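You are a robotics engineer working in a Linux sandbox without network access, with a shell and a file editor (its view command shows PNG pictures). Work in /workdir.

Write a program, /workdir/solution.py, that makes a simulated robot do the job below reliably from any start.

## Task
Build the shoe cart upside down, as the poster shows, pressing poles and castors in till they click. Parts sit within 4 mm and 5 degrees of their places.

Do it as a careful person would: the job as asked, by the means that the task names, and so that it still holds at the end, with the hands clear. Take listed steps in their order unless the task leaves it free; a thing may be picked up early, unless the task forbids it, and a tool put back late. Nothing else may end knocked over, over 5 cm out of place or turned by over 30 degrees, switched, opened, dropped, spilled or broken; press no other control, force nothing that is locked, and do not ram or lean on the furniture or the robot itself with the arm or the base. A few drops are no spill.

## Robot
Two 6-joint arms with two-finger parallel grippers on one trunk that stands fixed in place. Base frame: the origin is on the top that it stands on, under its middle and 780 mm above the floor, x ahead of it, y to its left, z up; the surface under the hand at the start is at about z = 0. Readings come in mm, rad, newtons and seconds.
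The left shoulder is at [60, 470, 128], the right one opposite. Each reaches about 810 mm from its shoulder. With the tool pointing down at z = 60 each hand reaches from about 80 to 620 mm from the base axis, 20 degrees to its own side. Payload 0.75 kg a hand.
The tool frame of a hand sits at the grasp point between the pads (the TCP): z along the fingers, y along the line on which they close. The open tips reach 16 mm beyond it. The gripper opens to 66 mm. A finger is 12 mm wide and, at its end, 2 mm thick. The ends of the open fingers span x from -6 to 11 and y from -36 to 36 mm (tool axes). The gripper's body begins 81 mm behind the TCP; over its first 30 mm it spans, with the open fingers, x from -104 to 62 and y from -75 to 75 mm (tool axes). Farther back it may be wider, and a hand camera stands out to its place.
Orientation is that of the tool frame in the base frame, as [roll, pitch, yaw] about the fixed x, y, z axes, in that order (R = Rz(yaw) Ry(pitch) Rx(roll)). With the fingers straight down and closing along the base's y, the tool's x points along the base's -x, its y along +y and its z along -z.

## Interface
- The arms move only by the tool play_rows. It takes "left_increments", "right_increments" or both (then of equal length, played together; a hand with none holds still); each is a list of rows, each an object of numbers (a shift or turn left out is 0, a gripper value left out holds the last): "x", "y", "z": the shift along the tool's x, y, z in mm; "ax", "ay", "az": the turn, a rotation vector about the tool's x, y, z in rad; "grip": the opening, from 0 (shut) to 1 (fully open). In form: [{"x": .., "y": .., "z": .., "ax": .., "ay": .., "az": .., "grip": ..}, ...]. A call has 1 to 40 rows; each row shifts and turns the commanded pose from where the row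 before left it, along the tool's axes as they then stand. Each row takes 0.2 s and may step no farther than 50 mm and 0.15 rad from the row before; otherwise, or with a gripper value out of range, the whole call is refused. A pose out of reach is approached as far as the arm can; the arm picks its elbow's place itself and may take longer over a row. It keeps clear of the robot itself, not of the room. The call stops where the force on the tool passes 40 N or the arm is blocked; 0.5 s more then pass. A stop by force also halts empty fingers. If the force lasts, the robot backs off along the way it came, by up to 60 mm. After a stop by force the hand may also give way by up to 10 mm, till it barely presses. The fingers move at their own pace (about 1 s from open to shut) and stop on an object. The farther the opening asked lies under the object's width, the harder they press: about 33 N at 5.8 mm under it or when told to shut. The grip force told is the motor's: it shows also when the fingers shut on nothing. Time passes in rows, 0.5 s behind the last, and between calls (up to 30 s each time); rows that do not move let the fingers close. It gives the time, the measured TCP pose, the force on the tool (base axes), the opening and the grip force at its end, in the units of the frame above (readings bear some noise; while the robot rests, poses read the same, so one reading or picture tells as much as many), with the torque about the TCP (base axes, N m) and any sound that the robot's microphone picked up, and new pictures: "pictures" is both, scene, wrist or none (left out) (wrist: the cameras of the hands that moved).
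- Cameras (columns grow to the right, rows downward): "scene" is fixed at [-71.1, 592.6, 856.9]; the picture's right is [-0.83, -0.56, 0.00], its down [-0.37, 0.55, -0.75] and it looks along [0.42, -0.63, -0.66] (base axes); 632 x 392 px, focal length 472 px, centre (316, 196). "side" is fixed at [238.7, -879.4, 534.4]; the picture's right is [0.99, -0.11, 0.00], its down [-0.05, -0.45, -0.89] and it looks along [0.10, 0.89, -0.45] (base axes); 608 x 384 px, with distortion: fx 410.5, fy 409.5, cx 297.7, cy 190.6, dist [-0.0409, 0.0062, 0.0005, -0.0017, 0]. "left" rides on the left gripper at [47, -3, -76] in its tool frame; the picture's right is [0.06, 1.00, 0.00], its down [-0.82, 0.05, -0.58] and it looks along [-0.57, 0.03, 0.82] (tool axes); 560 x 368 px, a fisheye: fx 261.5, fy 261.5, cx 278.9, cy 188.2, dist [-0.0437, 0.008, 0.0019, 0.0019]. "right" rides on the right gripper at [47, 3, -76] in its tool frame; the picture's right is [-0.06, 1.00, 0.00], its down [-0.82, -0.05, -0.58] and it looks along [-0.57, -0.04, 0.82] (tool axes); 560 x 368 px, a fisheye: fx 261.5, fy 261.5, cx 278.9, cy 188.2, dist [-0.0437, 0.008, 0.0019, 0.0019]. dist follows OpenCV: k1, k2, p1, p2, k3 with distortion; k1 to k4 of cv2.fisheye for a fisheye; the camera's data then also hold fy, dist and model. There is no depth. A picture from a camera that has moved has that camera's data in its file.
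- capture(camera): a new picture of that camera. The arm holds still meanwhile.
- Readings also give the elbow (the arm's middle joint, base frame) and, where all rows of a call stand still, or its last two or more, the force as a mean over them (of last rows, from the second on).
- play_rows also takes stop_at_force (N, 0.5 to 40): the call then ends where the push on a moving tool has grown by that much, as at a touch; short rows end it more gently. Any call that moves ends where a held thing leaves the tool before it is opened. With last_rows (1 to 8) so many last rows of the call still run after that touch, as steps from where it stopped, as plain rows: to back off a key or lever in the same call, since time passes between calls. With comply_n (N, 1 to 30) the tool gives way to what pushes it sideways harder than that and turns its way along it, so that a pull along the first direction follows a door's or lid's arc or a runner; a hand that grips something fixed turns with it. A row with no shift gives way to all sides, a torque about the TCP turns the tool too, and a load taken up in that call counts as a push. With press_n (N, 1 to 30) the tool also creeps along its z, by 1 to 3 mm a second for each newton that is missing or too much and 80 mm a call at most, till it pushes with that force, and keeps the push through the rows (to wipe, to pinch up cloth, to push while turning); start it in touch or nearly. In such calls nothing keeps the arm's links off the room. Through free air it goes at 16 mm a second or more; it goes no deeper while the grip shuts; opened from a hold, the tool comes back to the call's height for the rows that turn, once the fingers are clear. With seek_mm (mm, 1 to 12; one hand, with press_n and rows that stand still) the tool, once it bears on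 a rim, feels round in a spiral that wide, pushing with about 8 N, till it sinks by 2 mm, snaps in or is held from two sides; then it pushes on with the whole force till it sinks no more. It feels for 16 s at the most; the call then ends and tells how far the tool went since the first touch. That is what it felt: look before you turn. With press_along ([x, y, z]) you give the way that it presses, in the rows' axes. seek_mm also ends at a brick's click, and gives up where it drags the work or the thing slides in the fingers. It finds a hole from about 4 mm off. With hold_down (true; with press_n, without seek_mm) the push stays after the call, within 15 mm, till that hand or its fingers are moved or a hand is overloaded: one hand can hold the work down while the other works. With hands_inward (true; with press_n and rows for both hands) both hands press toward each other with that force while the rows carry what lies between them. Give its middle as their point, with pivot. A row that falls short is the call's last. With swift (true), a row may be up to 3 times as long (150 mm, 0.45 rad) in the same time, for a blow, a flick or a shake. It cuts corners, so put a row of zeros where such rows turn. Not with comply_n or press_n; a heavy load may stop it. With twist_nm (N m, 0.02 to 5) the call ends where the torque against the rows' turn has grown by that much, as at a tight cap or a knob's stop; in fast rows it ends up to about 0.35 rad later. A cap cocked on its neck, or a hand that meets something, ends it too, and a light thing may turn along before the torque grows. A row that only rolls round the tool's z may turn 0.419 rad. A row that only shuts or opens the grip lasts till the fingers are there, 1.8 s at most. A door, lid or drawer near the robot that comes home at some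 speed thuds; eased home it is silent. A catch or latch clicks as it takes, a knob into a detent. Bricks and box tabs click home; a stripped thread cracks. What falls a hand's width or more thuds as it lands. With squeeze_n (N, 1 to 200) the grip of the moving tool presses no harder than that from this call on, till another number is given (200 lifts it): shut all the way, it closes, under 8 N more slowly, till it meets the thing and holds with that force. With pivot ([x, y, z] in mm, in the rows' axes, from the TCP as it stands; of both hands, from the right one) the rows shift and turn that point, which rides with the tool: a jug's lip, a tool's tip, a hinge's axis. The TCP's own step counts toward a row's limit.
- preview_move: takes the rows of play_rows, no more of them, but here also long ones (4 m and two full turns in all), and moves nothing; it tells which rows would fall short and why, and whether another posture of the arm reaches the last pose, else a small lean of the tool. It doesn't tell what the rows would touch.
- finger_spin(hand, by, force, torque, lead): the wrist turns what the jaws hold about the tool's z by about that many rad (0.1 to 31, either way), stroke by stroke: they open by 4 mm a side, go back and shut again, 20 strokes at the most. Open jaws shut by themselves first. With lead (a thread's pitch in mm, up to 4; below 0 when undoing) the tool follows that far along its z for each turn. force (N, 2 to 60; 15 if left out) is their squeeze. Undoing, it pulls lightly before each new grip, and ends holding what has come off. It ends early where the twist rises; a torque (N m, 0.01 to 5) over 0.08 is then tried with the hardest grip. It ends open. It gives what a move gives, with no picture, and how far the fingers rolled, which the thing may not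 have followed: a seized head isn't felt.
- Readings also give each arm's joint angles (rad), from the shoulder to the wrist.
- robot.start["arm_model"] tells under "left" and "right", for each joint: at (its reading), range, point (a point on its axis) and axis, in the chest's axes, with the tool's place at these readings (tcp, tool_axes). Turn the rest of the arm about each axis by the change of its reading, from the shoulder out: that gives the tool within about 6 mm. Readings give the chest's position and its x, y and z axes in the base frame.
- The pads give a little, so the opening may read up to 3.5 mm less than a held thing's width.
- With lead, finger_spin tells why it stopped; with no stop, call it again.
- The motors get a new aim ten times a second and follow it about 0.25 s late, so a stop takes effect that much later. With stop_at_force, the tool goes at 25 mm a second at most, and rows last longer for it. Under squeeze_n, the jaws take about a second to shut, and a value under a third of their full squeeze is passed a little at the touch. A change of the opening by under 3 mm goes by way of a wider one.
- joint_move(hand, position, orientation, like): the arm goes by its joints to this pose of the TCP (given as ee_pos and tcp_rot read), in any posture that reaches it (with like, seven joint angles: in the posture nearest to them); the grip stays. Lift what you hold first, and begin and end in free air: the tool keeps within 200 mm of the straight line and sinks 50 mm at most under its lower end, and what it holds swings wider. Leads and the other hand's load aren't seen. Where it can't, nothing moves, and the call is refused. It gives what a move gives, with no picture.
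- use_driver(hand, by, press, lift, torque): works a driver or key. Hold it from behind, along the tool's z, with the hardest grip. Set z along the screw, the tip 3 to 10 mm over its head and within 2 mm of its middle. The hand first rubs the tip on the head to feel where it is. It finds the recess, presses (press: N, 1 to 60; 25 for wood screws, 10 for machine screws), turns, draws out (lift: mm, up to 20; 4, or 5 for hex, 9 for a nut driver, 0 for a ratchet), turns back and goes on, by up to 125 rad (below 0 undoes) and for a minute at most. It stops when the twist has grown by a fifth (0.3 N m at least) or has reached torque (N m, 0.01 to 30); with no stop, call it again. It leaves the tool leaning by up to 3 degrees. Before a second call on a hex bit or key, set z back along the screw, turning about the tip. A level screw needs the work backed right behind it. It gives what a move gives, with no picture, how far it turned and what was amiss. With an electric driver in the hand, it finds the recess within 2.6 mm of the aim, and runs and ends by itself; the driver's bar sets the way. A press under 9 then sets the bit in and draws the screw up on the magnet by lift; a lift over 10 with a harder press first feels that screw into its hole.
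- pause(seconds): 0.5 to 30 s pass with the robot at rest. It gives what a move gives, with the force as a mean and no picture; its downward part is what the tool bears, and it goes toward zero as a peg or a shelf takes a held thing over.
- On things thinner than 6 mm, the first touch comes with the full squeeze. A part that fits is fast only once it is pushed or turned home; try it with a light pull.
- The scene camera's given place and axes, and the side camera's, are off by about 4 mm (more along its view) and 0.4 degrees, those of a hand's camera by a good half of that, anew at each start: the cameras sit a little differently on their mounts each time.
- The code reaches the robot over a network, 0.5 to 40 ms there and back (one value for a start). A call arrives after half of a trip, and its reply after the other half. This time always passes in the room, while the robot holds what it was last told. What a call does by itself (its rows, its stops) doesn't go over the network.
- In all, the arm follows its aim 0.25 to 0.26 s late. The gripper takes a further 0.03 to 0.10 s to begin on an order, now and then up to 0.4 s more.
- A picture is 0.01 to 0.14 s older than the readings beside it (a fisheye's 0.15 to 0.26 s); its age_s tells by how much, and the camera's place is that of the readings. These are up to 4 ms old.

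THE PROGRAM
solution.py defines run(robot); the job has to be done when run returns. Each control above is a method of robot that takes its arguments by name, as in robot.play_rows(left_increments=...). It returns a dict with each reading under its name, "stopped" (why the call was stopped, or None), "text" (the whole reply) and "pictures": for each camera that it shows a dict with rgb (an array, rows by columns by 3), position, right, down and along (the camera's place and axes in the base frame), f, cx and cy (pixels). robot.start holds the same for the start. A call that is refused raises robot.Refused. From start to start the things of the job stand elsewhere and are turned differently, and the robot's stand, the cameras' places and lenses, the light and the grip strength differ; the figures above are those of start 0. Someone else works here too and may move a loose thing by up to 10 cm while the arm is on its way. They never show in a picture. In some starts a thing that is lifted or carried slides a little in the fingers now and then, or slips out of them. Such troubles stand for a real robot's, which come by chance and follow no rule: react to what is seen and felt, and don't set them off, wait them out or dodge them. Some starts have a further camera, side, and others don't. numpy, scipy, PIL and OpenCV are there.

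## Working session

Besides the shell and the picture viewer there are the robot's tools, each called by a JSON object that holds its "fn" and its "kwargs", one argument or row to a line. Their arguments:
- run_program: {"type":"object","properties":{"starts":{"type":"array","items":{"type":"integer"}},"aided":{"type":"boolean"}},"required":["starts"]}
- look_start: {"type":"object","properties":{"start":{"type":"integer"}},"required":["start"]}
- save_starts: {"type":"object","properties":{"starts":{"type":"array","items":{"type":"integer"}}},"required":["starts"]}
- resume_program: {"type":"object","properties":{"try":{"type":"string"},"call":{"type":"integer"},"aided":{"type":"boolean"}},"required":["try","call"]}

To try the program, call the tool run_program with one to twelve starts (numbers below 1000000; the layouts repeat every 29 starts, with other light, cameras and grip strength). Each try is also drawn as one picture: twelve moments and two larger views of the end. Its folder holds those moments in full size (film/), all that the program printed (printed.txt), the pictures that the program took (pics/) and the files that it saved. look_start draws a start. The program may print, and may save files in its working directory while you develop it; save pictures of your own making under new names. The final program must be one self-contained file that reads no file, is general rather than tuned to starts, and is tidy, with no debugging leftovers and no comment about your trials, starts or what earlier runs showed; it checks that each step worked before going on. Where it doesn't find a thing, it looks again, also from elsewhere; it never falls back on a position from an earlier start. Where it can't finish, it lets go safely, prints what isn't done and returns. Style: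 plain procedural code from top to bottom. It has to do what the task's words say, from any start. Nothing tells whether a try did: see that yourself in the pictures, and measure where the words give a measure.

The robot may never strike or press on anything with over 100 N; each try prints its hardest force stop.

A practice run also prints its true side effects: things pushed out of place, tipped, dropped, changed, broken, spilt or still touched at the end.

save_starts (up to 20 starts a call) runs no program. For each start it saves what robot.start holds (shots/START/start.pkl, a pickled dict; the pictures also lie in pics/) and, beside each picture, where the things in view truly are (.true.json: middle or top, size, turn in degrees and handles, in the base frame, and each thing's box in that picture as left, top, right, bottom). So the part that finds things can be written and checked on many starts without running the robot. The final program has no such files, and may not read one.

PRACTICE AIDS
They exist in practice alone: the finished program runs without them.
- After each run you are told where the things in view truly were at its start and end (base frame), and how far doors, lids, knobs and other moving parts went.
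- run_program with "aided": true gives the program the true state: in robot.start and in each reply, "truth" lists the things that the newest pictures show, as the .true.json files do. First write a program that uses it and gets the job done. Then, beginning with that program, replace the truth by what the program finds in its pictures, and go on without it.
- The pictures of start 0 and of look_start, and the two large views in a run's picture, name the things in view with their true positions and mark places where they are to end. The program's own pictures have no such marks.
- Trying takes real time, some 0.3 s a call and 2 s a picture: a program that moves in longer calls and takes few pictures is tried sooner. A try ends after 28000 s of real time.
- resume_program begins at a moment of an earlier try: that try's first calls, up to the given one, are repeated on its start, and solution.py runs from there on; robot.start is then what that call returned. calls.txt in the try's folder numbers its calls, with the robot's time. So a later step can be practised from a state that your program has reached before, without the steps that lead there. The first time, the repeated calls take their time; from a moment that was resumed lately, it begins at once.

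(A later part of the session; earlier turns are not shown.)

```bash
cd /workdir; cat src/40_paths.py src/50_motion.py
```

```text
# ---------------------------------------------------------------- what stands where

WEIGHT = {"blue shelf": 4, "pole": .6, "sleeve": .1, "castor": .3}  # N
MIDDLE = {"white shelf": 17, "blue shelf": 17, "pole": 154, "sleeve": 17, "castor": 40, "rack": 0}
FIXTURES = [(MAST, np.eye(4))] + [(ARM_BASE, SHOULDER[hand]) for hand in OTHER]


def new_part(kind, pose):
    """A part's pose is given in the frame of what it is on: the table, the cart or a hand."""
    part = Record(kind=kind, on="table", pose=pose, corner=None, inspected=False, misses=0)
    S.parts.append(part)
    return part


def place_of(part):
    if part.on == "table":
        return part.pose
    return (S.white.pose if part.on == "cart" else tool(part.on)) @ part.pose


def middle_of(part):
    return (place_of(part) @ shift(z=MIDDLE[part.kind]))[:3, 3]


def body(part):
    return SHAPES[part.kind], place_of(part)


def hand_bodies(T, gap):
    return [(finger_shape(round(gap)), T), (PALM, T)]


def arm_bodies(hand, q=None):
    q = S.q[hand] if q is None else q
    upper, fore, _ = links(hand, q)
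    return [(UPPER_ARM, upper), (FOREARM, fore)] + hand_bodies(true_pose(hand, q), opening(hand))


def blocks_of(bodies):
    return [moved(T, one) for form, T in bodies for one in form.blocks]


def cart_core():
    """A block that keeps the arms from reaching through the cart, unless a part has fallen into it."""
    core = [moved(S.white.pose, block((-120, 120), (-50, 50), (0, 268)))]
    inside = any(clearance(np.r_[middle_of(p), 55][None], core) < 0
                 for p in S.parts if p.on == "table" and p.kind in DRUMS)
    return [] if inside else core


def built_cart():
    """The blocks of the poles and the blue shelf as they will stand."""
    bodies = [(SHAPES["pole"], S.white.pose @ shift(x, y, SEAT["pole"])) for x, y in SOCKETS]
    return blocks_of(bodies + [(SHAPES["blue shelf"], S.white.pose @ shift(z=SEAT["blue shelf"]))]) + cart_core()


def obstacles(hand=None, but=None):
    """The blocks that an arm has to keep clear of; with no hand named, the arms are left out."""
    bodies = FIXTURES + (arm_bodies(OTHER[hand]) if hand else [])
    bodies += [body(part) for part in S.parts if part is not but
               and (part.on not in OTHER or part.on == OTHER.get(hand))]
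    return [TABLE] + S.furniture + blocks_of(bodies) + (cart_core() if S.blue.on == "cart" else [])


def clearance(balls, blocks, far=40):
    """For each set of balls, its least distance from the blocks, told up to far."""
    flat = balls.reshape(-1, 4).T.astype(np.float32)
    least = np.full(flat.shape[1], far, np.float32)
    reach = flat[3] + far
    for T, half, corner in blocks:
        extent = np.abs(T[:3, :3]) @ (half + [corner, corner, 0])
        near = np.flatnonzero(np.abs(flat[1] - np.float32(T[1, 3])) - reach < extent[1])
        for k in (2, 0):
            near = near[np.abs(flat[k, near] - T[k, 3]) - reach[near] < extent[k]]
        if len(near):
            x, y, z = np.abs(T[:3, :3].T @ (flat[:3, near] - T[:3, 3:])) - half[:, None]
            side = np.hypot(x.clip(0), y.clip(0)) + np.maximum(x, y).clip(None, 0) - corner
            distance = np.hypot(side.clip(0), z.clip(0)) + np.maximum(side, z).clip(None, 0)
            least[near] = np.minimum(least[near], distance - flat[3, near])
    return least.reshape(balls.shape[:-1]).min(-1)


def balls_at(form, T, pad=0):
    centres = apply(T, form.balls[:, :3])
    return np.concatenate([centres, 0 * centres[..., :1] + form.balls[:, 3:] + pad], -1)


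def forearm_clearance(hand, q, kind, pose):
    """The room between the forearm and a part that its hand holds at that pose."""
    _, fore, T = links(hand, q)
    return clearance(balls_at(SHAPES[kind], inv(fore) @ T @ pose), FOREARM.blocks)


def arm_clearance(hand, q, gap, blocks, load=None, in_transit=False):
    """The room round an arm at q. Only in transit must fingers and load stay over the clutter."""
    upper, fore, _ = links(hand, q)
    T = true_pose(hand, q)
    clutter = [moved(shift(z=S.clutter_height if in_transit else 18), TABLE)] + S.clutter
    bulk = [balls_at(UPPER_ARM, upper, 6), balls_at(FOREARM, fore, 6), balls_at(PALM, T, 6)]
    fine = [balls_at(finger_shape(round(gap)), T)]
    fine += [balls_at(SHAPES[load.kind], T @ load.pose)] if load else []
    room = np.minimum(clearance(np.concatenate(bulk, -2), blocks + clutter),
                      clearance(np.concatenate(fine, -2), blocks + clutter * in_transit))
    return np.minimum(room, forearm_clearance(hand, q, load.kind, load.pose)) if load else room


# ---------------------------------------------------------------- paths

JOINT_SCALE = np.array([550, 550, 450, 220, 260, 130])  # roughly how far the hand sweeps, mm / rad


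def sweep(a, b):
    return norm((a - b) * JOINT_SCALE, axis=-1)


def route(hand, goal, margin):
    """Postures that lead to the goal with the margin kept, or None. Two random trees are grown."""
    blocks, start = obstacles(hand), S.q[hand].copy()

    def room(q):
        return arm_clearance(hand, q, opening(hand), blocks, S.held[hand], True)

    ends = np.array([start, goal])
    room_at_ends = room(ends) - 1.5

    def free_part(a, b):
        """The postures from a toward b that are free, and whether they get there."""
        q = np.linspace(a, b, int(sweep(a, b) / margin) + 2)[1:]
        needed = (room_at_ends + .12 * sweep(q[:, None], ends)).min(1).clip(None, margin)
        count = np.r_[room(q) >= needed, False].argmin()
        return q[:count], count == len(q)

    def grow(tree, target, length):
        k = sweep(np.array([branch[-1] for branch in tree]), target).argmin()
        root = tree[k][-1]
        share = min(1, length / max(sweep(root, target), 1e-6))
        q, arrived = free_part(root, root + (target - root) * share)
        if len(q):
            tree.append(tree[k] + [q[-1]])
        return len(q) > 0, arrived

    trees, path = ([[start]], [[goal]]), None
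    for k in range(900):
        near, far = trees[k % 2], trees[1 - k % 2]
        centre = ends[S.random.integers(2)] if k % 3 else REST
        sample = np.clip(centre + S.random.normal(size=6) * [.4, .4, .4, .8, .6, .8], LOW, HIGH)
        if (k == 0 or grow(near, sample, 220)[0]) and grow(far, near[-1][-1], np.inf)[1]:
            path = trees[0][-1] + trees[1][-1][-2::-1]
            break
    for _ in range(30 if path else 0):
        if len(path) < 3:
            break
        i, j = sorted(S.random.choice(len(path) - 1, 2, replace=False))
        a, b = (path[k] + (path[k + 1] - path[k]) * S.random.random() for k in (i, j))
        if free_part(path[i], path[j + 1])[1]:
            path = path[:i + 1] + path[j + 1:]
        elif free_part(a, b)[1]:
            path = path[:i + 1] + [a, b] + path[j + 1:]
    return path and path[1:]


# ---------------------------------------------------------------- moving the arms

def read_joints(hand):
    return np.delete(np.array(S.reply[hand + "_joint angles"], float), 2)


def opening(hand):
    return S.reply[hand + "_finger_gap"]


def call(control, **arguments):
    """Use a control of the robot, and keep track of the joints within their backlash."""
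    try:
        reply = getattr(S.robot, control)(**arguments)
    except S.robot.Refused as refusal:
        raise Trouble(f"{control} was refused: {refusal}")
    S.reply = {**S.reply, **reply}
    S.clicks += "snap" in reply["text"] or "click" in reply["text"]
    for hand in OTHER:
        q = read_joints(hand)
        S.q[hand] = np.clip(S.q[hand], q - BACKLASH, q + BACKLASH)
    return reply


def take_up(hand):
    """Command the joints to where they are, so that the commanded posture is known."""
    q = read_joints(hand)
    S.command[hand], S.trim[hand] = q + lead(hand, q, 0), np.zeros(6)
    T = read_pose(hand, S.command[hand])
    call("joint_move", hand=hand, position=T[:3, 3].tolist(),
         orientation=Rotation.from_matrix(T[:3, :3]).as_euler("xyz").tolist(),
         like=np.insert(S.command[hand], 2, 0).tolist())


def play(hand, rows):
    """Play rows. After a stop the commanded posture is not known, so it is set anew."""
    for first in range(0, len(rows), 40):
        reply = call("play_rows", **{hand + "_increments": rows[first:first + 40]})
        if reply["stopped"]:
            take_up(hand)
            raise Trouble(f"the {hand} arm stopped: {reply['stopped']}")


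def drive(hand, commands, pace):
    """Lead the command through the given postures, by about pace mm a row."""
    way = [S.command[hand]]
    for q in commands:
        probe = read_pose(hand, np.linspace(way[-1], q, 9))
        moves = 8 * untwist(inv(probe[:-1]) @ probe[1:])
        count = max(norm(moves[:, :3], axis=1).max() / pace, np.abs(q - way[-1]).max() / .16,
                    norm(moves[:, 3:], axis=1).max() / min(.13, pace / 200))
        way += list(np.linspace(way[-1], q, int(count) + 2)[1:])
    poses = read_pose(hand, np.array(way))
    play(hand, [dict(zip(("x", "y", "z", "ax", "ay", "az"), row))
                for row in untwist(inv(poses[:-1]) @ poses[1:]).tolist()])
    S.command[hand] = way[-1]


def follow(hand, path, pace):
    """Take the joints through the postures, leading them by what weight and friction take."""
    way = np.vstack([S.q[hand], path])
    signs = np.clip(np.diff(way, axis=0) / .002, -1, 1)
    drive(hand, [q + lead(hand, q, sign) + S.trim[hand] for q, sign in zip(path, signs)], pace)
    last_run = np.zeros(6)
    for q in way:
        last_run = np.where(np.abs(way[-1] - q) > .012, np.sign(way[-1] - q), last_run)
    turned = (last_run != 0) & (last_run * (way[-1] - way[0]) < .012)
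    S.q[hand] = np.where(turned, read_joints(hand) - last_run * BACKLASH, S.q[hand])


def within_limits(q):
    """Whether the joints can go there at a pinch."""
    return np.all((q > LOW - .09) & (q < HIGH + .07))


def reach(hand, T):
    q = posture(hand, T)[0]
    if not within_limits(q):
        raise Trouble(f"out of the {hand} arm's reach")
    return q


def travel(hand, goal):
    """Go to a posture, round all that is in the way."""
    if sweep(S.q[hand], goal) > 8:
        path = route(hand, goal, S.margin) or route(hand, goal, S.margin / 2)
        if not path:
            raise Trouble(f"no way for the {hand} arm")
        S.trim[hand] = np.zeros(6)
        follow(hand, path, 30 if S.held[hand] else 42)


def straight_way(start, poses, pace):
    """Poses about pace apart on the straight ways from the start through the given ones."""
    way = [start]
    for T in np.reshape(poses, (-1, 4, 4)):
        count = int(norm(untwist(inv(way[-1]) @ T) * [1, 1, 1, 150, 150, 150]) / pace) + 1
        way += list(between(way[-1], T, np.arange(1, count + 1) / count))
    return np.array(way[1:])


def glide(hand, poses, pace):
    """Go straight to a tool pose, or through several."""
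    way = reach(hand, straight_way(tool(hand), poses, pace))
    if np.abs(np.diff(np.vstack([S.q[hand], way]), axis=0)).max() > 1:
        raise Trouble(f"the {hand} wrist cannot turn that way")
    follow(hand, way, 1.5 * pace)


def settle(hand, T, onward, points, tolerance, pace=15):
    """Bring points that ride on the tool just to where they are with the tool at T. As the joints
    stick, all take a short run in the way in which they are to go on. Gives these ways."""
    q, beyond = reach(hand, np.array([T, at(4 * onward) @ T]))
    way, across = np.where(beyond > q, 1, -1), np.eye(3) - .7 * np.outer(onward, onward)
    runs = ((2 * q - beyond - way * 1.5 / JOINT_SCALE, -way), (q, way))
    for k in range(4):
        back, there = (goal + lead(hand, q, sign) + S.trim[hand] for goal, sign in runs)
        drive(hand, [back] * 2 + [there] * 4, pace)
        S.q[hand] = read_joints(hand) - way * BACKLASH
        misses = (apply(tool(hand), points) - apply(T, points)) @ across
        if norm(misses, axis=1).max() < tolerance * (1 + k / 4):
            break
        S.trim[hand] = np.clip(S.trim[hand] + .85 * (q - S.q[hand]), -.03, .03)
    return way


def relax(hand):
    """Command the arm to where it is, so that it neither pushes nor pulls."""
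    drive(hand, [S.q[hand] + lead(hand, S.q[hand], 0) + S.trim[hand]], 8)


def set_fingers(hand, gap):
    play(hand, [{"grip": float(np.clip(gap / 66, 0, 1))}])


def rest(hand):
    travel(hand, REST)
    if not S.held[hand] and opening(hand) < 60:
        set_fingers(hand, 66)
```

```bash
cd /workdir; cat src/60_vision.py
```

```text
# ---------------------------------------------------------------- pictures

def project(lens, points):
    """Pixels of points that are given in the camera's frame."""
    x, y, z = np.moveaxis(points, -1, 0)
    k = lens.get("dist")
    if lens.get("model") == "fisheye":
        radius = np.hypot(x, y) + 1e-9
        angle = np.arctan2(radius, z)
        scale = angle * np.polyval([*k[::-1], 1], angle * angle) / radius
        u, v = x * scale, y * scale
    else:
        u, v = (np.clip(a / np.maximum(z, 1), -1.3, 1.3) for a in (x, y))
        if k is not None:
            square = u * u + v * v
            scale = np.polyval([k[4], k[1], k[0], 1], square)
            u, v = (u * scale + 2 * k[2] * u * v + k[3] * (square + 2 * u * u),
                    v * scale + 2 * k[3] * u * v + k[2] * (square + 2 * v * v))
    return np.stack([lens["cx"] + lens["f"] * u, lens["cy"] + lens.get("fy", lens["f"]) * v], -1)


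def sample(image, pixels):
    """The image's values between its pixels; 0 outside it."""
    flat = pixels.reshape(-1, 2).astype(np.float32)
    table = np.pad(flat, ((0, 512 - len(flat) % 512), (0, 0))).reshape(-1, 512, 2)
    values = cv2.remap(image, table, None, cv2.INTER_LINEAR).reshape((-1,) + image.shape[2:])
    return values[:len(flat)].reshape(pixels.shape[:-1] + image.shape[2:])


def blur(image, sigma):
    return cv2.GaussianBlur(image, (0, 0), sigma)


def camera_pose(picture):
    u, _, v = np.linalg.svd(np.array([picture[k] for k in ("right", "down", "along")]).T)
    return frame(u @ v, picture["position"])


def silhouette(lens, solids, T, grow):
    """Where solids at the camera-frame pose T lie in the picture."""
    mask = np.zeros(lens["rgb"].shape[:2], np.uint8)
    share = np.linspace(0, 1, 5)[:, None, None]
    for solid in solids:
        points = solid.edges[:, 0] * share + solid.edges[:, 1] * (1 - share)
        pixels = project(lens, apply(T, points.reshape(-1, 3)))
        cv2.fillConvexPoly(mask, cv2.convexHull(pixels.round().astype(np.int32)), 1)
    return cv2.dilate(mask, cv2.getStructuringElement(cv2.MORPH_ELLIPSE, (2 * grow + 1,) * 2)) > 0


def free_area(hand, gap, tips_free=False):
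    """The part of a hand camera's picture that shows neither its fingers nor the lens's rim."""
    lens, area = S.lenses[hand], np.zeros(S.lenses[hand]["rgb"].shape[:2], np.float32)
    rows, columns = np.indices(area.shape)
    area[3:-3, 3:-3] = (np.hypot(columns - lens["cx"], rows - lens["cy"]) <= 272)[3:-3, 3:-3]
    fingers = finger_shape(round(gap)).solids[2 * tips_free:]
    return area * ~silhouette(lens, fingers, inv(S.mount[hand]), 12 if tips_free else 4)


def share_in_view(hand, gap, points):
    """How plainly the hand's camera sees points that are given in its frame, on the average."""
    return sample(blur(free_area(hand, gap), 6), project(S.lenses[hand], points)).mean(-1)


def make_view(camera, picture, tips_free=False):
    """A picture made ready for fitting, with the camera's pose and the arms that may hide things."""
    rgb = blur(picture["rgb"].astype(np.float32), .7)
    red, green, blue = np.moveaxis(rgb, -1, 0)
    hues = blur(np.dstack([2 * (red - blue), 3 * green - 1.5 * (red + blue)]), .7)
    view = Record(camera=camera, lens=picture, features=np.dstack([rgb.mean(2), hues]),
                  tints=np.log(rgb + 8) @ np.float32([[1 / 3, 1, -.5], [1 / 3, 0, 1], [1 / 3, -1, -.5]]),
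                  level=blur(rgb.mean(2), 4) + 25, fields={}, usable=np.zeros(red.shape, np.float32),
                  pose=camera_pose(picture), spread=np.array([4, 4, 6, .007, .007, .007]),
                  arms=[b for hand in OTHER if hand != camera for b in arm_bodies(hand)])
    view.usable[3:-3, 3:-3] = 1
    if camera in OTHER:
        view.q, view.pose = S.q[camera].copy(), tool(camera) @ S.mount[camera]
        view.spread = np.array([2, 2, 2, .008, .008, .008])
        view.usable = free_area(camera, opening(camera), tips_free)
    dx, dy = (cv2.Sobel(view.features, -1, *d) / 8 / view.level[..., None] for d in ((1, 0), (0, 1)))
    xx, xy, yy = (blur((a * b).sum(2), 1.2) * view.usable for a, b in ((dx, dx), (dx, dy), (dy, dy)))
    view.grain = np.dstack([xx - yy, 2 * xy]) / (xx + yy + .03 ** 2)[..., None]
    return view


def take(*cameras):
    """New views, taken once the arms have come to rest."""
    call("pause", seconds=.5)
    return [make_view(c, call("capture", camera=c)["pictures"][c]) for c in cameras]


def likeness(view, colour):
    """How much each pixel has the colour, from 0 to 1."""
    if colour not in view.fields:
        tints = np.maximum(view.tints - S.white_tint[view.camera], [DARKEST, -9, -9])
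        view.fields[colour] = np.exp(-.3 * np.float32(((tints - colour[0]) / colour[1]) ** 2).sum(2) ** 1.5)
    return view.fields[colour]


def edge_field(view, colour, softness):
    """For each pixel the grain of the picture's edges, and the way in which the colour ends."""
    if (colour, softness) not in view.fields:
        like = blur(likeness(view, colour), 1.2)
        fall = np.dstack([-.35 * cv2.Sobel(like, -1, *d) * view.usable for d in ((1, 0), (0, 1))])
        view.fields[colour, softness] = blur(np.dstack([view.grain, fall]), softness)
    return view.fields[colour, softness]


# ---------------------------------------------------------------- fitting shapes to edges

def hidden(bodies, eye, points):
    """Which of the points have one of the bodies between them and the eye."""
    result = np.zeros(len(points), bool)
    length = norm(points - eye, axis=1)
    rays = (points - eye) / length[:, None]
    for form, T in bodies:
        origin, local = (eye - T[:3, 3]) @ T[:3, :3], rays @ T[:3, :3]
        for solid in form.solids:
            middle = solid.middle - origin
            near = np.flatnonzero(middle @ middle - (local @ middle) ** 2 < solid.radius ** 2)
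            if len(near):
                slope = local[near] @ solid.planes[:, :3].T + 1e-9
                depth = -(solid.planes[:, :3] @ origin + solid.planes[:, 3] + .15) / slope
                enter = np.where(slope < 0, depth, 0).max(1)
                leave = np.where(slope > 0, depth, np.inf).min(1)
                result[near] |= (enter < leave) & (enter < length[near] - 1)
    return result


def contour(form, eye):
    """Points on the shape's edges that face the eye, and the steps along them, anticlockwise."""
    pieces = [form.lines[(unit(eye - form.lines[:, 0]) * form.lines[:, 2]).sum(1) > .12, :2]]
    for solid in form.solids:
        one, two = (((eye - solid.edges[:, 0]) * solid.edges[:, k]).sum(1) > 0 for k in (2, 3))
        ends = solid.edges[(one != two) | (one & two & solid.crease), :2]
        inward = (np.cross(ends[:, 1] - ends[:, 0], eye - ends[:, 0]) * (solid.middle - ends[:, 0])).sum(1)
        pieces.append(np.where(inward[:, None, None] < 0, ends, ends[:, ::-1]))
    a, b = np.vstack(pieces).transpose(1, 0, 2)
    count = np.maximum(1, np.round(norm(b - a, axis=1) / form.step)).astype(int)
    k = np.repeat(np.arange(len(a)), count)
    along = ((b - a) / count[:, None])[k]
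    return a[k] + along * (np.arange(len(k)) - (np.cumsum(count) - count)[k] + .5)[:, None], along


def edges(view, camera, bodies, others):
    """The bodies' edge points that the camera sees: in space, in the picture, normals, weights."""
    eye, points, along = camera[:3, 3], [], []
    for form, T in bodies:
        p, a = contour(form, (eye - T[:3, 3]) @ T[:3, :3])
        points.append(apply(T, p))
        along.append(a @ T[:3, :3].T)
    points, along = np.vstack(points), np.vstack(along)
    local = apply(inv(camera), points)
    pixels = project(view.lens, local)
    tangent = (project(view.lens, local + .02 * along @ camera[:3, :3]) - pixels) * 50
    seen = (sample(view.usable, pixels) > .9) & (local[:, 2] > 5) & (norm(tangent, axis=1) > .2)
    seen[seen] = ~hidden(bodies + others + view.arms, eye, points[seen])
    return (points[seen], pixels[seen], unit(tangent[seen])[:, ::-1] * [-1, 1],
            np.minimum(norm(tangent[seen], axis=1) / 4, 1))


def nearest_edge(view, pixels, normals, span):
    """How far along each normal the picture has an edge, and how clear that is."""
    offsets = steps(-span - 1.5, span + 1.5, .5)
    line = pixels[:, None] + normals[:, None] * offsets[:, None]
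    side = normals[:, None, ::-1] * [1, -1]
    values = sum(sample(view.features, line + k * side) for k in (-1, 0, 1)) / 3
    slope = norm(values[:, 4:] - values[:, :-4], axis=2) / 2
    slope *= (sample(view.usable, line[:, 2:-2]) > .9) / (sample(view.level, pixels)[:, None] + 1e-3)
    before, here, after, offsets = slope[:, :-2], slope[:, 1:-1], slope[:, 2:], offsets[3:-3]
    peak = (here >= before) & (here > after) & (here > .012)
    best = (peak * here / (here + .08) * np.exp(-1.4 * (offsets / span) ** 2)).argmax(1)
    a, b, c, found = (m[np.arange(len(best)), best] for m in (before, here, after, peak))
    offset = offsets[best] + .25 * (a - c) / np.minimum(a - 2 * b + c, -1e-6)
    return found * offset, found * b / (b + .04)


def thing(parts, pivot, spread, pose=None):
    """Parts that move as one in a fit, about the pivot and by about the spread along its axes."""
    move = np.eye(4) if pose is None else pose @ inv(place_of(parts[0]))
    return Record(parts=parts, pose=pivot, spread=np.array(spread, float),
                  bodies=[(SHAPES[p.kind], inv(pivot) @ move @ place_of(p)) for p in parts])


def placed(item, pose):
    return [(form, pose @ T) for form, T in item.bodies]


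def bystanders(things):
    """The bodies that are not being fitted, but may hide those that are."""
    fitted = {id(part) for item in things for part in item.parts}
    return [body(part) for part in S.parts if id(part) not in fitted]


def fit(views, things, spans=(6, 4, 3, 2, 2)):
    """Adjust the cameras and the things together till the things' edges lie on the pictures'.

    Gives the cameras' and the things' new poses, each first part's pose, how much of each thing's
    outline was found (and, by view, found and expected) and the covariance of the adjustments.
    """
    items, n, others = views + things, len(views), bystanders(things)
    spread = np.array([item.spread for item in items])
    x, prior = np.zeros(spread.size), np.eye(spread.size)
    poses, tally = np.array([item.pose for item in items]), np.zeros((n, len(things), 2))
    for span in spans:
        rows, bodies = [], [placed(item, T) for item, T in zip(things, poses[n:])]
        for i, j in np.ndindex(n, len(things)):
            view, rest_of = views[i], sum(bodies[:j] + bodies[j + 1:], others)
            points, pixels, normals, weight = edges(view, poses[i], bodies[j], rest_of)
            offset, clear = nearest_edge(view, pixels, normals, span)
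            tally[i, j] = weight @ (clear * np.exp(-offset ** 2 / 2)), weight.sum()
            local = apply(inv(poses[i]), points)
            nudged = project(view.lens, local[:, None] + .01 * np.eye(3)) - pixels[:, None]
            pull = (nudged * normals[:, None]).sum(2) * 100 @ poses[i, :3, :3].T
            slopes = np.zeros((len(points),) + spread.shape)
            for k, sign in ((i, -1), (n + j, 1)):
                moment = np.cross(points - poses[k, :3, 3], pull)
                slopes[:, k] = sign * np.c_[pull @ poses[k, :3, :3], moment @ poses[k, :3, :3]]
            rows.append(((slopes * spread).reshape(len(points), x.size), offset, weight * clear))
        slopes, offset, weight = (np.concatenate(column) for column in zip(*rows))
        change = 0 * x
        for scale in np.maximum(span / np.array([1, 2, 3.5, 3.5]), .6):
            trust = weight / ((1 + ((offset - slopes @ change) / scale) ** 2) * (1 + span / 4)) ** 2
            information = slopes.T @ (slopes * trust[:, None]) + prior
            change = np.linalg.solve(information, slopes.T @ (trust * offset) - x)
        x, poses = x + change, poses @ twist(change.reshape(-1, 6) * spread)
    found, expected = tally.sum(0).T
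    return Record(cameras=poses[:n], poses=poses[n:], tally=tally, effort=x @ x,
                  places=[T @ item.bodies[0][1] for item, T in zip(things, poses[n:])],
                  scores=found / (expected + 3),
                  covariance=inv(information) * np.outer(spread, spread))


def agreement(views, item, moves, softness=.1, count=100):
    """How well the thing's outline suits edges and colours after each of the given small moves."""
    total, weights = np.zeros(len(moves)), 3
    bodies, others = placed(item, item.pose), bystanders([item])
    for view, colour in product(views, {form.colour: None for form, _ in bodies}):
        own = [b for b in bodies if b[0].colour == colour]
        points, _, normals, weight = edges(view, view.pose, own, bodies + others)
        some = slice(None, None, len(points) // count + 1)
        x, y = normals[some].T
        pixels = project(view.lens, apply(inv(view.pose) @ moves, points[some]))
        field = sample(edge_field(view, colour, softness), pixels)
        expected = np.c_[x * x - y * y, 2 * x * y, x, y] * weight[some, None] * some.step
        total += field.reshape(len(moves), -1) @ expected.ravel()
        weights += weight.sum()
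    return total / weights


def about(pivot, offsets):
    """Moves by the given shifts and turns in the pivot's frame."""
    return pivot @ twist(offsets) @ inv(pivot)


def aligned(view, item, span):
    """The view with its hand turned at the wrist, by up to span, so that it best suits the thing."""
    turns = grid([0], [0], [0], *[steps(-span, span, .011)] * 2, steps(-span, span, .02))
    wrist = backed(view.pose @ inv(S.mount[view.camera]), HAND_LENGTH)
    moves = about(frame(view.pose[:3, :3], wrist[:3, 3]), turns[norm(turns, axis=1) <= span])
    best = moves[agreement([view], item, moves, 2.5).argmax()]
    return Record(**{**vars(view), "pose": inv(best) @ view.pose})


def search(views, item, company=(), seeds=3):
    """The best fit of a thing that may lie off by its whole spread, along with other things."""
    offsets = np.zeros((1, 6))
    for scale, softness in ((1, 2.5), (.35, 1.2), (.12, .1)):
        parents = offsets[np.arange(1000) % len(offsets)]
        tries = np.vstack([offsets, parents + S.random.normal(size=(1000, 6)) * item.spread * scale])
        merit = agreement(views, item, about(item.pose, tries), softness)
        merit -= .002 * ((tries / item.spread) ** 2).sum(1)
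        offsets = []
        while len(offsets) < 12 and merit.max() > -np.inf:
            offsets.append(tries[merit.argmax()])
            merit[norm((tries - offsets[-1]) / item.spread, axis=1) < scale + .2] = -np.inf
        offsets = np.array(offsets)
    starts = [item] + [Record(**{**vars(item), "pose": item.pose @ twist(x)}) for x in offsets[:seeds]]
    return max((fit(views, [start, *company]) for start in starts), key=lambda f: f.scores.sum())


# ---------------------------------------------------------------- choosing where to look from

def look_at(hand, point, distance, elevations=(50, 90), unlike=(), show=None, novelty=None, avoid=()):
    """Bring a hand's camera to where it sees the point, from another side than the given eyes
    and clear of the bodies to avoid. Gives the view, or None."""
    n, draw = 5000, S.random.uniform
    show = point + grid(*[(-20, 20)] * 3) if show is None else show
    lengths = distance * draw(.85, 1.5, n)
    T = (at(point) @ rz(draw(-np.pi, np.pi, n)) @ ry(np.pi / 2 + draw(*elevations, n) * DEG)
         @ shift(z=-lengths) @ rz(draw(-np.pi, np.pi, n)) @ rx(draw(-12, 12, n) * DEG)
         @ ry(draw(12, 50, n) * DEG) @ at(-S.mount[hand][:3, 3]))
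    q, possible = posture(hand, T)
    q, cameras, lengths = q[possible], T[possible] @ S.mount[hand], lengths[possible]
    eyes = cameras[:, :3, 3]
    cost = 2.5 * lengths / distance + .5 * strain(q) + sweep(q, S.q[hand]) / 900
    cost += 6 * (1 - share_in_view(hand, opening(hand), apply(inv(cameras), show)))
    cost += novelty(q) if novelty else 0
    for eye in unlike:
        cost += 3 * (unit(eyes - point) @ unit(eye - point)) ** 2
    best, blocks = [], obstacles(hand) + blocks_of(avoid)
    for some in np.array_split(cost.argsort(), 5):
        if len(best) < 25 and len(some):
            room = arm_clearance(hand, q[some], opening(hand), blocks, S.held[hand], True)
            best = [*best, *some[room > S.margin]][:25]
    screens = FIXTURES + arm_bodies(OTHER[hand])
    screens += [body(p) for p in S.parts if norm(middle_of(p) - point) > 30]
    probes = point + 11 * np.vstack([np.eye(3)[:2], -np.eye(3)[:2], [0, 0, 0]])
    best.sort(key=lambda k: cost[k] + 3 * hidden(screens, eyes[k], probes).mean())
    for k in best[:3]:
        try:
            travel(hand, q[k])
            return take(hand)[0]
        except Trouble as trouble:
            print("looking from elsewhere:", trouble)
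    return None
```

```bash
cd /workdir; cat src/70_find.py src/75_calibrate.py src/78_survey.py
```

```text
# ---------------------------------------------------------------- finding things by colour

# How each kind looks from above as it lies: heights, half length, half width, free margin.
FOOTPRINT = {"white shelf": ((24,), 180, 115, 15), "blue shelf": ((24,), 180, 115, 15),
             "pole": ((10, 28), 130, 7, 12), "sleeve": ((14, 25, 36), 11, 11, 14),
             "castor": ((26, 44, 62), 18, 18, 18)}
CELL = 3
TABLE_X, TABLE_Y = steps(21, 750, CELL), steps(-621, 621, CELL)


def open_area(view):
    """The picture's parts that show neither its rim nor an arm nor what stands up from the cart."""
    if "open" not in view.fields:
        screens = view.arms + [body(p) for p in S.parts if p.on == "cart" and p is not S.blue]
        masks = [silhouette(view.lens, form.solids, inv(view.pose) @ T, 2) for form, T in screens]
        view.fields["open"] = view.usable * ~np.any(masks, 0)
    return view.fields["open"]


def tints_at(view, points):
    pixels = project(view.lens, apply(inv(view.pose), points))
    return sample(view.tints, pixels)[sample(open_area(view), pixels) > .9]


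def colour_at(view, colour, points):
    pixels = project(view.lens, apply(inv(view.pose), points))
    return sample(likeness(view, colour) * open_area(view), pixels)


def guess_white(view):
    """Tell from the table's wood how white will look to this camera."""
    tints = tints_at(view, grid(TABLE_X[30:-10:4], TABLE_Y[::4], [0]))
    wood = tints[tints[:, 1] >= np.percentile(tints[:, 1], 60)]
    S.white_tint[view.camera] = np.median(wood, 0) - WOOD[0]


def learn_white(views):
    """Note how the white shelf looks in one camera's views."""
    deck = apply(S.white.pose, grid(steps(-140, 140, 20), steps(-80, 40, 20), [20]))
    S.white_tint[views[0].camera] = np.median(np.vstack([tints_at(v, deck) for v in views]), 0)


def note_room(views, abreast, doubt):
    """Place the room by where the table's wood ends at the wall."""
    xs, balance = steps(560, 860, 3), 0
    points = grid(xs, abreast + steps(-500, 300, 10), [0])
    for view in views:
        seen = sample(open_area(view), project(view.lens, apply(inv(view.pose), points)))
        balance += (colour_at(view, WOOD, points) - .25 * seen).reshape(len(xs), -1).sum(1)
    corner = shift(xs[np.cumsum(balance).argmax()] - doubt, abreast)
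    S.furniture, S.clutter = ([moved(corner, b) for b in blocks] for blocks in (FURNITURE, SIDE_CLUTTER))


def colour_plan(colour, views, height):
    """How much the level at that height has the colour, seen from above."""
    points = grid(TABLE_X, TABLE_Y, [height]).reshape(len(TABLE_X), len(TABLE_Y), 3)
    total, weights = 3e-10, 1e-9
    for view in views:
        pixels = project(view.lens, apply(inv(view.pose), points))
        rays = points - view.pose[:3, 3]
        sharpness = view.lens["f"] * rays[..., 2] / (rays ** 2).sum(2)
        weight = sample(open_area(view), pixels) * sharpness ** 4
        total, weights = total + weight * sample(likeness(view, colour), pixels), weights + weight
    return np.float32(total / weights)


def spots(kind, views, count, known=(), floor=0):
    """Places, with a heading, where the floor has a patch like that kind, off the known blocks.
    The floor is the table, or else the fitted blue shelf at the height given."""
    heights, length, width, margin = FOOTPRINT[kind]
    heights = floor + np.array(heights)
    cells, count_out = grid(TABLE_X, TABLE_Y, [24]), int((np.hypot(length, width) + margin) / CELL)
    side = CELL * steps(-count_out, count_out, 1)
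    plans = [colour_plan(SHAPES[kind].colour, views, height) for height in heights]
    response, best = np.zeros(len(cells)), np.zeros((len(cells), 2))
    for yaw in steps(-90, 88, 2) * DEG if length > width else [0]:
        x, y, _ = np.abs(apply(rz(-yaw), grid(side, side, [0]))).T.reshape(3, len(side), -1)
        out = np.maximum(x - length, y - width) if length > width else np.hypot(x, y) - width
        inside, around = out <= 0, (out > margin / 3) & (out < margin)
        kernel = inside / inside.sum() - around / around.sum()
        for height, plan in zip(heights, plans):
            here = cv2.filter2D(plan, -1, kernel, borderType=cv2.BORDER_CONSTANT).ravel()
            best[here > response], response = (height, yaw), np.maximum(here, response)
    cells[:, 2], result = best[:, 0], []
    response[clearance(np.c_[cells, 0 * response][:, None], known) < 5] = 0
    if floor and kind in DRUMS:
        response[(np.abs(apply(inv(S.white.pose), cells)[:, :2]) > (180, 115)).any(1)] = 0
    while len(result) < count and response.max() > .12:
        result.append(at(cells[response.argmax()]) @ rz(best[response.argmax(), 1]))
        x, y, _ = np.abs(apply(inv(result[-1]), cells)).T
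        response[(x < length + margin) & (y < width + margin)] = 0
    return result


def held_still(view):
    return Record(**{**vars(view), "spread": view.spread / 50})


def find_shelf(shelf, views):
    """Find a shelf on the table. It is level, unless it would then run into the other one."""
    other, fits = blocks_of([body(S.blue if shelf is S.white else S.white)]), []
    for spot in spots(shelf.kind, views, 2):
        pose = raised(spot, -spot[2, 3])
        found = search(views, thing([shelf], pose, (8, 8, .5, .002, .002, .03), pose))
        if shelf is S.blue and clearance(balls_at(SHAPES[shelf.kind], found.places[0]), other) < -6:
            pose = raised(found.places[0], 14)
            found = search(views, thing([shelf], pose, (8, 8, 3, .08, .04, .03), pose))
        fits.append(found)
    best = max(fits, key=lambda f: f.tally[..., 0].sum(), default=None)
    if not best or best.scores[0] < .35:
        return False
    shelf.pose = best.places[0]
    return True


def find_cart(base, views):
    """Find the white shelf with all that is fitted to it, by its uppermost shelf."""
    kind, floor = ("blue shelf", SEAT["blue shelf"]) if S.blue.on == "cart" else (base.kind, 0)
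    parts = [base] + [p for p in S.parts if p.on == "cart"]
    poses = [base.pose] + [raised(spot, -spot[2, 3]) for spot in spots(kind, views, 2, floor=floor)]
    best = max((search(views, thing(parts, T, (8, 8, 2, .002, .002, .03), T)) for T in poses),
               key=lambda f: f.tally[..., 0].sum())
    if best.scores[0] > .4:
        base.pose = best.places[0]
    return best.scores[0] > .4


def with_pose(view, pose):
    return Record(**{**vars(view), "pose": pose})


def lone(part, form, pose, spread=(6, .2)):
    """A shape at a pose that stands for the part in a fit."""
    return Record(parts=[part], pose=pose, spread=np.repeat(spread, 3), bodies=[(form, np.eye(4))])


def find_drum(part, spot, views):
    """The best fits of a small part's main cylinder near the spot, whichever way it points."""
    drum, guesses = DRUMS[part.kind][0], []
    shifts = grid(steps(-16, 16, 2), steps(-16, 16, 2), (-12, 0, 12))
    tilts = (0, 1), (90, 10), (18, 6), (36, 12), (54, 16), (72, 18)
    for tilt, count in tilts[:2] if (part.kind, part.on) == ("sleeve", "table") else tilts:
        for yaw in np.arange(count) * (180 if tilt == 90 else 360) / count:
            item = lone(part, drum, at(spot) @ rz(yaw * DEG) @ ry(tilt * DEG))
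            merit, offsets = 0, []
            for view in views:
                moves = shifts @ view.pose[:3, :3].T
                suits = agreement([view], item, at(moves), 1.8, 60) - (norm(moves, axis=1) / 90) ** 2
                merit, offsets = merit + suits.max(), offsets + [moves[suits.argmax()]]
            guesses.append((merit, item.pose, np.array(offsets)))
    fits = []
    for _, pose, offsets in sorted(guesses, key=lambda g: -g[0])[:4]:
        rays = [unit(spot + offset - view.pose[:3, 3]) for offset, view in zip(offsets, views)]
        across = np.array([np.eye(3) - .85 * np.outer(ray, ray) for ray in rays])
        common = np.linalg.solve(across.sum(0), np.einsum("nij,nj->i", across, offsets))
        shifted = [with_pose(view, at(a @ (common - offset)) @ view.pose)
                   for view, a, offset in zip(views, across, offsets)]
        fits.append(judged(shifted, lone(part, drum, at(common) @ pose), (5, 4, 3)))
    return sorted(fits, key=lambda f: -f.merit)


def coverage(views, form, pose):
    """How much of its colour a shape covers, less what it covers of others, per view in cm^2."""
    total = 0
    for view in views:
        local = inv(view.pose) @ pose
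        if ("cover", form.colour) not in view.fields:
            like = likeness(view, form.colour)
            view.fields["cover", form.colour] = np.clip(5 * like - 1, -1, 1) * open_area(view)
        inside = silhouette(view.lens, form.solids[:3], local, 0)
        pixel = norm(apply(local, [form.solids[0].middle])) / view.lens["f"]
        total += view.fields["cover", form.colour][inside].sum() * pixel ** 2
    return total / 100 / len(views)


def judged(views, item, spans=(5, 4, 3, 2, 2)):
    """A fit of one thing, with the adjusted views and a merit that counts edges and colour."""
    found = fit(views, [item], spans)
    found.views = [with_pose(view, T) for view, T in zip(views, found.cameras)]
    suits = agreement(found.views, with_pose(item, found.poses[0]), np.eye(4)[None])[0]
    found.merit = (found.scores[0] + suits) / 2
    return found


def loose(part, pose, slack=6, turn=.15):
    """A part that may lie off the pose every way."""
    spread = {"pole": (slack, slack, 2 * slack, turn / 3, turn / 3, 1e-4),
              "sleeve": (slack, slack, slack, turn, turn, 1e-4)}.get(part.kind, np.repeat([slack, turn], 3))
    return thing([part], pose @ shift(z=MIDDLE[part.kind]), spread, pose)


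def recognise(part, spot, views):
    """The best fit of a small part however it lies near the spot, and its lead over other poses."""
    form, inside, fits = SHAPES[part.kind], DRUMS[part.kind][1], []
    for drum in find_drum(part, spot, views)[:2]:
        turns = grid((0, 180), steps(0, 345, 15)) * DEG if part.kind == "castor" else np.zeros((1, 2))
        poses = drum.poses[0] @ rx(turns[:, 0]) @ rz(turns[:, 1]) @ inv(inside)
        suits = np.array([coverage(drum.views, form, T) - 9 * (T[2, 3] < -10) for T in poses])
        fits += [judged(drum.views, loose(part, T)) for T in poses[(-suits).argsort()[:8]]]
    outline = np.array([f.tally[..., 1].sum() + 1 for f in fits])
    ranks = np.array([(f.merit - .4) * length / outline.mean() + coverage(f.views, form, f.places[0]) / 20
                      for f, length in zip(fits, outline)])
    best = fits[ranks.argmax()]
    unlike = [norm(untwist(inv(best.places[0]) @ f.places[0])[3:]) > 25 * DEG for f in fits]
    best.lead = ranks.max() - ranks[unlike].max(initial=0) if part.kind == "castor" else 1
    return best


def find_pole(pole, spot, views):
    """The best fit of a pole that is seen at the spot, at any height. Its tip is at the dark end."""
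    tip, spread = grid([0], [0], steps(265, 305, 5)), (3, 3, 10, .015, .015, 1e-4)
    ray = spot[:3, 3] - min((view.pose[:3, 3] for view in views), key=lambda eye: norm(eye - spot[:3, 3]))
    fits = []
    for height, way in product(FOOTPRINT["pole"][0], (1, -1)):
        pose = at(ray * (height - spot[2, 3]) / ray[2]) @ spot @ ry(way * 90 * DEG) @ shift(z=-130)
        found = search(views, thing([pole], pose @ shift(z=154), spread, pose), seeds=1)
        fits.append(judged(views, thing([pole], found.poses[0], spread, found.places[0]), (2, 2)))
        points = apply(found.places[0], tip)
        dark = np.array([(colour_at(v, BLACK, points).sum(), len(tints_at(v, points))) for v in views]).sum(0)
        fits[-1].merit += .4 * (dark[0] + .5) / (dark[1] + 2) - .4
    return max(fits, key=lambda f: f.merit)


# ---------------------------------------------------------------- calibration

def measure_mount(hand):
    """Find where the hand's camera really sits, from how it sees the open fingers."""
    view = make_view(hand, S.reply["pictures"][hand], tips_free=True)
    guess_white(view)
    tips = []
    for x, y in ((0, 0), (2, 0), (-2, 0), (0, 2), (0, -2)):
        fingers = Record(parts=[], pose=tool(hand) @ shift(x, y), spread=np.repeat([1.5, 1e-4], 3),
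                         bodies=[(finger_shape(round(opening(hand))), np.eye(4))])
        tips.append(fit([held_still(view)], [fingers], (5, 4, 3, 2, 2)))
    best = max(tips, key=lambda f: f.scores[0])
    S.mount[hand] = inv(best.poses[0]) @ best.cameras[0]


def sightings_in(view, doubt):
    """The shelves' poses as a hand's camera sees them, and how to weigh errors of these."""
    view.pose = true_pose(view.camera, view.q) @ S.mount[view.camera]
    both = thing([S.white, S.blue], S.white.pose, np.full(6, 1e-4))
    free = Record(**{**vars(aligned(view, both, doubt)), "spread": np.repeat([10, .05], 3)})
    free.pose, result = fit([free], [both], (10, 8, 6, 4)).cameras[0], []
    for shelf in both.parts:
        found = fit([held_still(free)], [thing([shelf], shelf.pose, np.repeat([10, .04], 3))])
        if found.scores[0] > .55 and found.tally[0, 0, 0] > 35:
            covariance = 6 * found.covariance[6:, 6:] + np.diag(np.repeat([1.3, .004], 3) ** 2)
            result.append(Record(view=view, shelf=shelf, seen=inv(found.cameras[0]) @ found.places[0],
                                 weights=np.linalg.cholesky(inv(covariance)).T))
    view.fields.clear()
    return result


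def solve_arms(sightings, guesses):
    """The arms' errors and the shelves' poses that best explain the sightings."""
    shelves = [S.white, S.blue]
    corners = np.c_[SOCKETS, np.zeros(4)]
    spread = np.r_[ERROR_SPREAD, ERROR_SPREAD, np.tile([7, 7, 15, .1, .1, .02], 2)]
    joints = np.array([s.view.q for s in sightings])
    left = np.array([s.view.camera == "left" for s in sightings])[:, None, None]
    which = [int(s.shelf is S.blue) for s in sightings]
    seen, weights = (np.array([vars(s)[k] for s in sightings]) for k in ("seen", "weights"))

    def unpack(x):
        x = x * spread
        return dict(left=x[:18], right=x[18:36]), np.array(guesses) @ twist(x[36:].reshape(2, 6))

    def misfit(x):
        errors, poses = unpack(x)
        cameras = np.where(left, *[true_pose(h, joints, errors[h]) @ S.mount[h] for h in OTHER])
        off = np.einsum("nij,nj->ni", weights, untwist(inv(cameras @ seen) @ poses[which]))
        off /= (1 + (off ** 2).sum(1, keepdims=True) / 30) ** .35
        heights = np.sort(apply(poses, corners)[..., 2], axis=1)
        heights[:, 2:] /= (1 + heights[:, 2:] ** 2) ** .45  # one side may rest on something
        return np.r_[x, off.ravel(), heights.ravel()]

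    S.errors, poses = unpack(least_squares(misfit, 0 * spread, max_nfev=12).x)
    for shelf, pose in zip(shelves, poses):
        shelf.pose = pose


def find_shelves():
    """Find both shelves roughly in the fixed camera's picture, with the arms out of its way."""
    table = grid(steps(150, 600, 50), steps(-150, 450, 50), [20])
    for camera in [c for c in ("scene", "side", "scene") if c in S.cameras]:
        eye = np.array(S.robot.start["pictures"][camera]["position"])
        for hand in OTHER:
            asides = REST + grid(steps(-1.5, 0, .3), (-.5, 0, .4), [0], [0], [0], [0])
            asides = asides[arm_clearance(hand, asides, 66, obstacles(hand), None, True) > S.margin]
            travel(hand, min(asides, key=lambda q: hidden(arm_bodies(hand, q), eye, table).mean()
                             + sweep(q, S.q[hand]) / 20000))
        view = take(camera)[0]
        guess_white(view)
        if all(find_shelf(shelf, [held_still(view)]) for shelf in (S.white, S.blue, S.white)):
            learn_white([view])
            note_room([view], S.white.pose[1, 3], 20)
            return
    raise Trouble("the shelves were not found")


def calibrate():
    """Let each arm look at the shelves from many postures, to learn how its readings err."""
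    guesses, views, sightings = [S.white.pose, S.blue.pose], {hand: [] for hand in OTHER}, []
    bosses = np.vstack([apply(T, np.c_[SOCKETS, np.full(4, SHELF_TOP)]) for T in guesses])
    for hand, share in (("left", .5), ("right", .15)):
        point, tried = middle_of(S.white) * (1 - share) + middle_of(S.blue) * share, []

        def novelty(q):
            apart = [norm((q - p) * [1, 1, 1, 1, 1.5, .6], axis=1) for p in tried]
            return -2.5 * np.min(apart, 0).clip(0, 1.5) if tried else 0

        while len(views[hand]) < 6 and len(tried) < 12:
            known = len(views[hand]) >= 2
            S.margin = 26 if known else 38
            view = look_at(hand, point, 330, (25, 85) if known else (50, 80),
                           show=bosses[:8 if hand == "left" else 4], novelty=novelty)
            tried.append(S.q[hand])
            found = sightings_in(view, .09 if known else .15) if view else []
            if found:
                views[hand].append(view)
                sightings += found
                solve_arms(sightings, guesses)
        if len(views[hand]) < 4:
            raise Trouble(f"the {hand} arm could not be calibrated")
        rest(hand)
    solve_arms([s for hand in OTHER for v in views[hand] for s in sightings_in(v, .03)], guesses)
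    for hand in OTHER:
        learn_white(views[hand])
    note_room(views["left"] + views["right"], S.white.pose[1, 3], 0)
    S.margin = 18


# ---------------------------------------------------------------- searching the table

# Where the hands look for parts: beside the shelves first, then over the rest of the table.
FIRST_LOOKS = [(190, -100), (400, -100), (610, -100), (610, -310), (400, -310), (190, -310)]
MORE_LOOKS = [(330, -250), (500, -200), (550, -500), (330, -500), (610, 110), (400, 110), (170, 110),
              (200, 310), (400, 310), (600, 300)]
TOP_DECK = 288  # the height of the fitted blue shelf's deck


def of_kind(kind, on=None):
    return [part for part in S.parts if part.kind == kind and on in (None, part.on)]


def forget(part):
    S.parts = [p for p in S.parts if p is not part]


def best_views(views, point):
    """Up to three views that show what is round the point well."""
    def quality(view):
        local = apply(inv(view.pose), point + grid(*[(-18, 18)] * 3))
        return sample(open_area(view), project(view.lens, local)).mean() ** 2 / norm(local.mean(0))

    return sorted((v for v in views if quality(v) > .001), key=quality, reverse=True)[:3]


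def close_look(point, eyes=()):
    """A view from near by, with whichever hand is free and gets there."""
    hands = sorted(OTHER, key=lambda hand: norm(SHOULDER[hand][:3, 3] - point))
    views = (look_at(hand, point, 150, (40, 90), eyes) for hand in hands if not S.held[hand])
    return next((view for view in views if view), None)


def known_blocks(but=None):
    bodies = [body(p) for p in S.parts if p.kind != "rack" and p is not but]
    return blocks_of(FIXTURES + bodies) + S.furniture[:1]


def inspect(part):
    """Look at a small part from several sides till its pose is sure. Gives the fit, or None."""
    point, views, found = (part.pose @ DRUMS[part.kind][1])[:3, 3], [], None
    for _ in range(4):
        view = close_look(point, [v.pose[:3, 3] for v in views])
        views += [view] if view else []
        if len(views) >= 2 or (views and not view):
            near = [T[:3, 3] for T in spots(part.kind, views, 3, known_blocks(part), TOP_DECK * (point[2] > 200))
                    if 8 < norm(T[:3, 3] - point) < 50]
            found = max((recognise(part, p, views) for p in [point] + near[:1]), key=lambda f: f.merit)
            if found.merit < .45 or (found.merit > .65 and found.lead > .04) or not view:
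                break
    return found if found and found.merit > .55 else None


def is_free(part):
    """Whether the part's middle lies outside all other things that are known."""
    return clearance(np.r_[middle_of(part), 0][None], known_blocks(part)) > 4


def add_found(kind, views):
    """Note the parts of a kind that the views show and that are not known yet."""
    part, finds = Record(kind=kind, on="table", pose=np.eye(4)), []
    for floor in (0, TOP_DECK) if S.blue.on == "cart" else (0,):
        for spot in spots(kind, views, 7 - len(of_kind(kind)), known_blocks(), floor):
            near = best_views(views, spot[:3, 3])
            if near:
                finds.append(find_pole(part, spot, views) if kind == "pole"
                             else recognise(part, spot[:3, 3], near))
    for found in sorted(finds, key=lambda f: -f.merit):
        part.pose = found.places[0]
        if len(of_kind(kind)) < 4 and found.merit > (.65 if kind == "pole" else .42) and is_free(part):
            doubtful = kind != "pole" and (found.merit < .7 or len(found.views) < 2)
            found = inspect(part) if doubtful else found
            part.pose = found.places[0] if found else part.pose
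            if found and is_free(part):
                new_part(kind, part.pose).inspected = doubtful


def add_rack(views):
    poles = np.array([p.pose @ shift(z=154) for p in of_kind("pole", "table")])
    x, y, _ = np.median(poles[:, :3, 2], 0)
    rack = new_part("rack", at(np.r_[np.median(poles[:, :2, 3], 0), 28]) @ rz(np.arctan2(y, x)))
    found = search(views, thing([rack], rack.pose, (4, 3, .5, .001, .001, .01)))
    if found.scores[0] > .25:
        rack.pose = found.places[0]


def survey(kinds, near=None):
    """Search till four parts of each kind are known, beginning near the given point."""
    looks, views = [np.array([x, y, 15.]) for x, y in FIRST_LOOKS + MORE_LOOKS], []
    if near is not None:
        looks.sort(key=lambda point: norm(point[:2] - near[:2]))
        looks.insert(0, np.r_[near[:2], 15])
        if S.blue.on == "cart":
            looks.insert(1, middle_of(S.blue))
    for k, point in enumerate(looks):
        hand = "left" if point[1] > 60 else "right"
        if not S.held[OTHER[hand]]:
            rest(OTHER[hand])
        view = look_at(hand, point, 250, (50 if point[2] < 200 else 25, 90),
                       show=point + grid(*[(-100, 0, 100)] * 2, [0]))
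        views += [view] if view else []
        if view and (near is not None or k + 1 >= len(FIRST_LOOKS)):
            for kind in [kind for kind in kinds if len(of_kind(kind)) < 4]:
                add_found(kind, views)
                for one in views:
                    one.fields.clear()
                if len(of_kind("pole", "table")) == 4 and not of_kind("rack"):
                    add_rack(views)
            if all(len(of_kind(kind)) == 4 for kind in kinds):
                break
```

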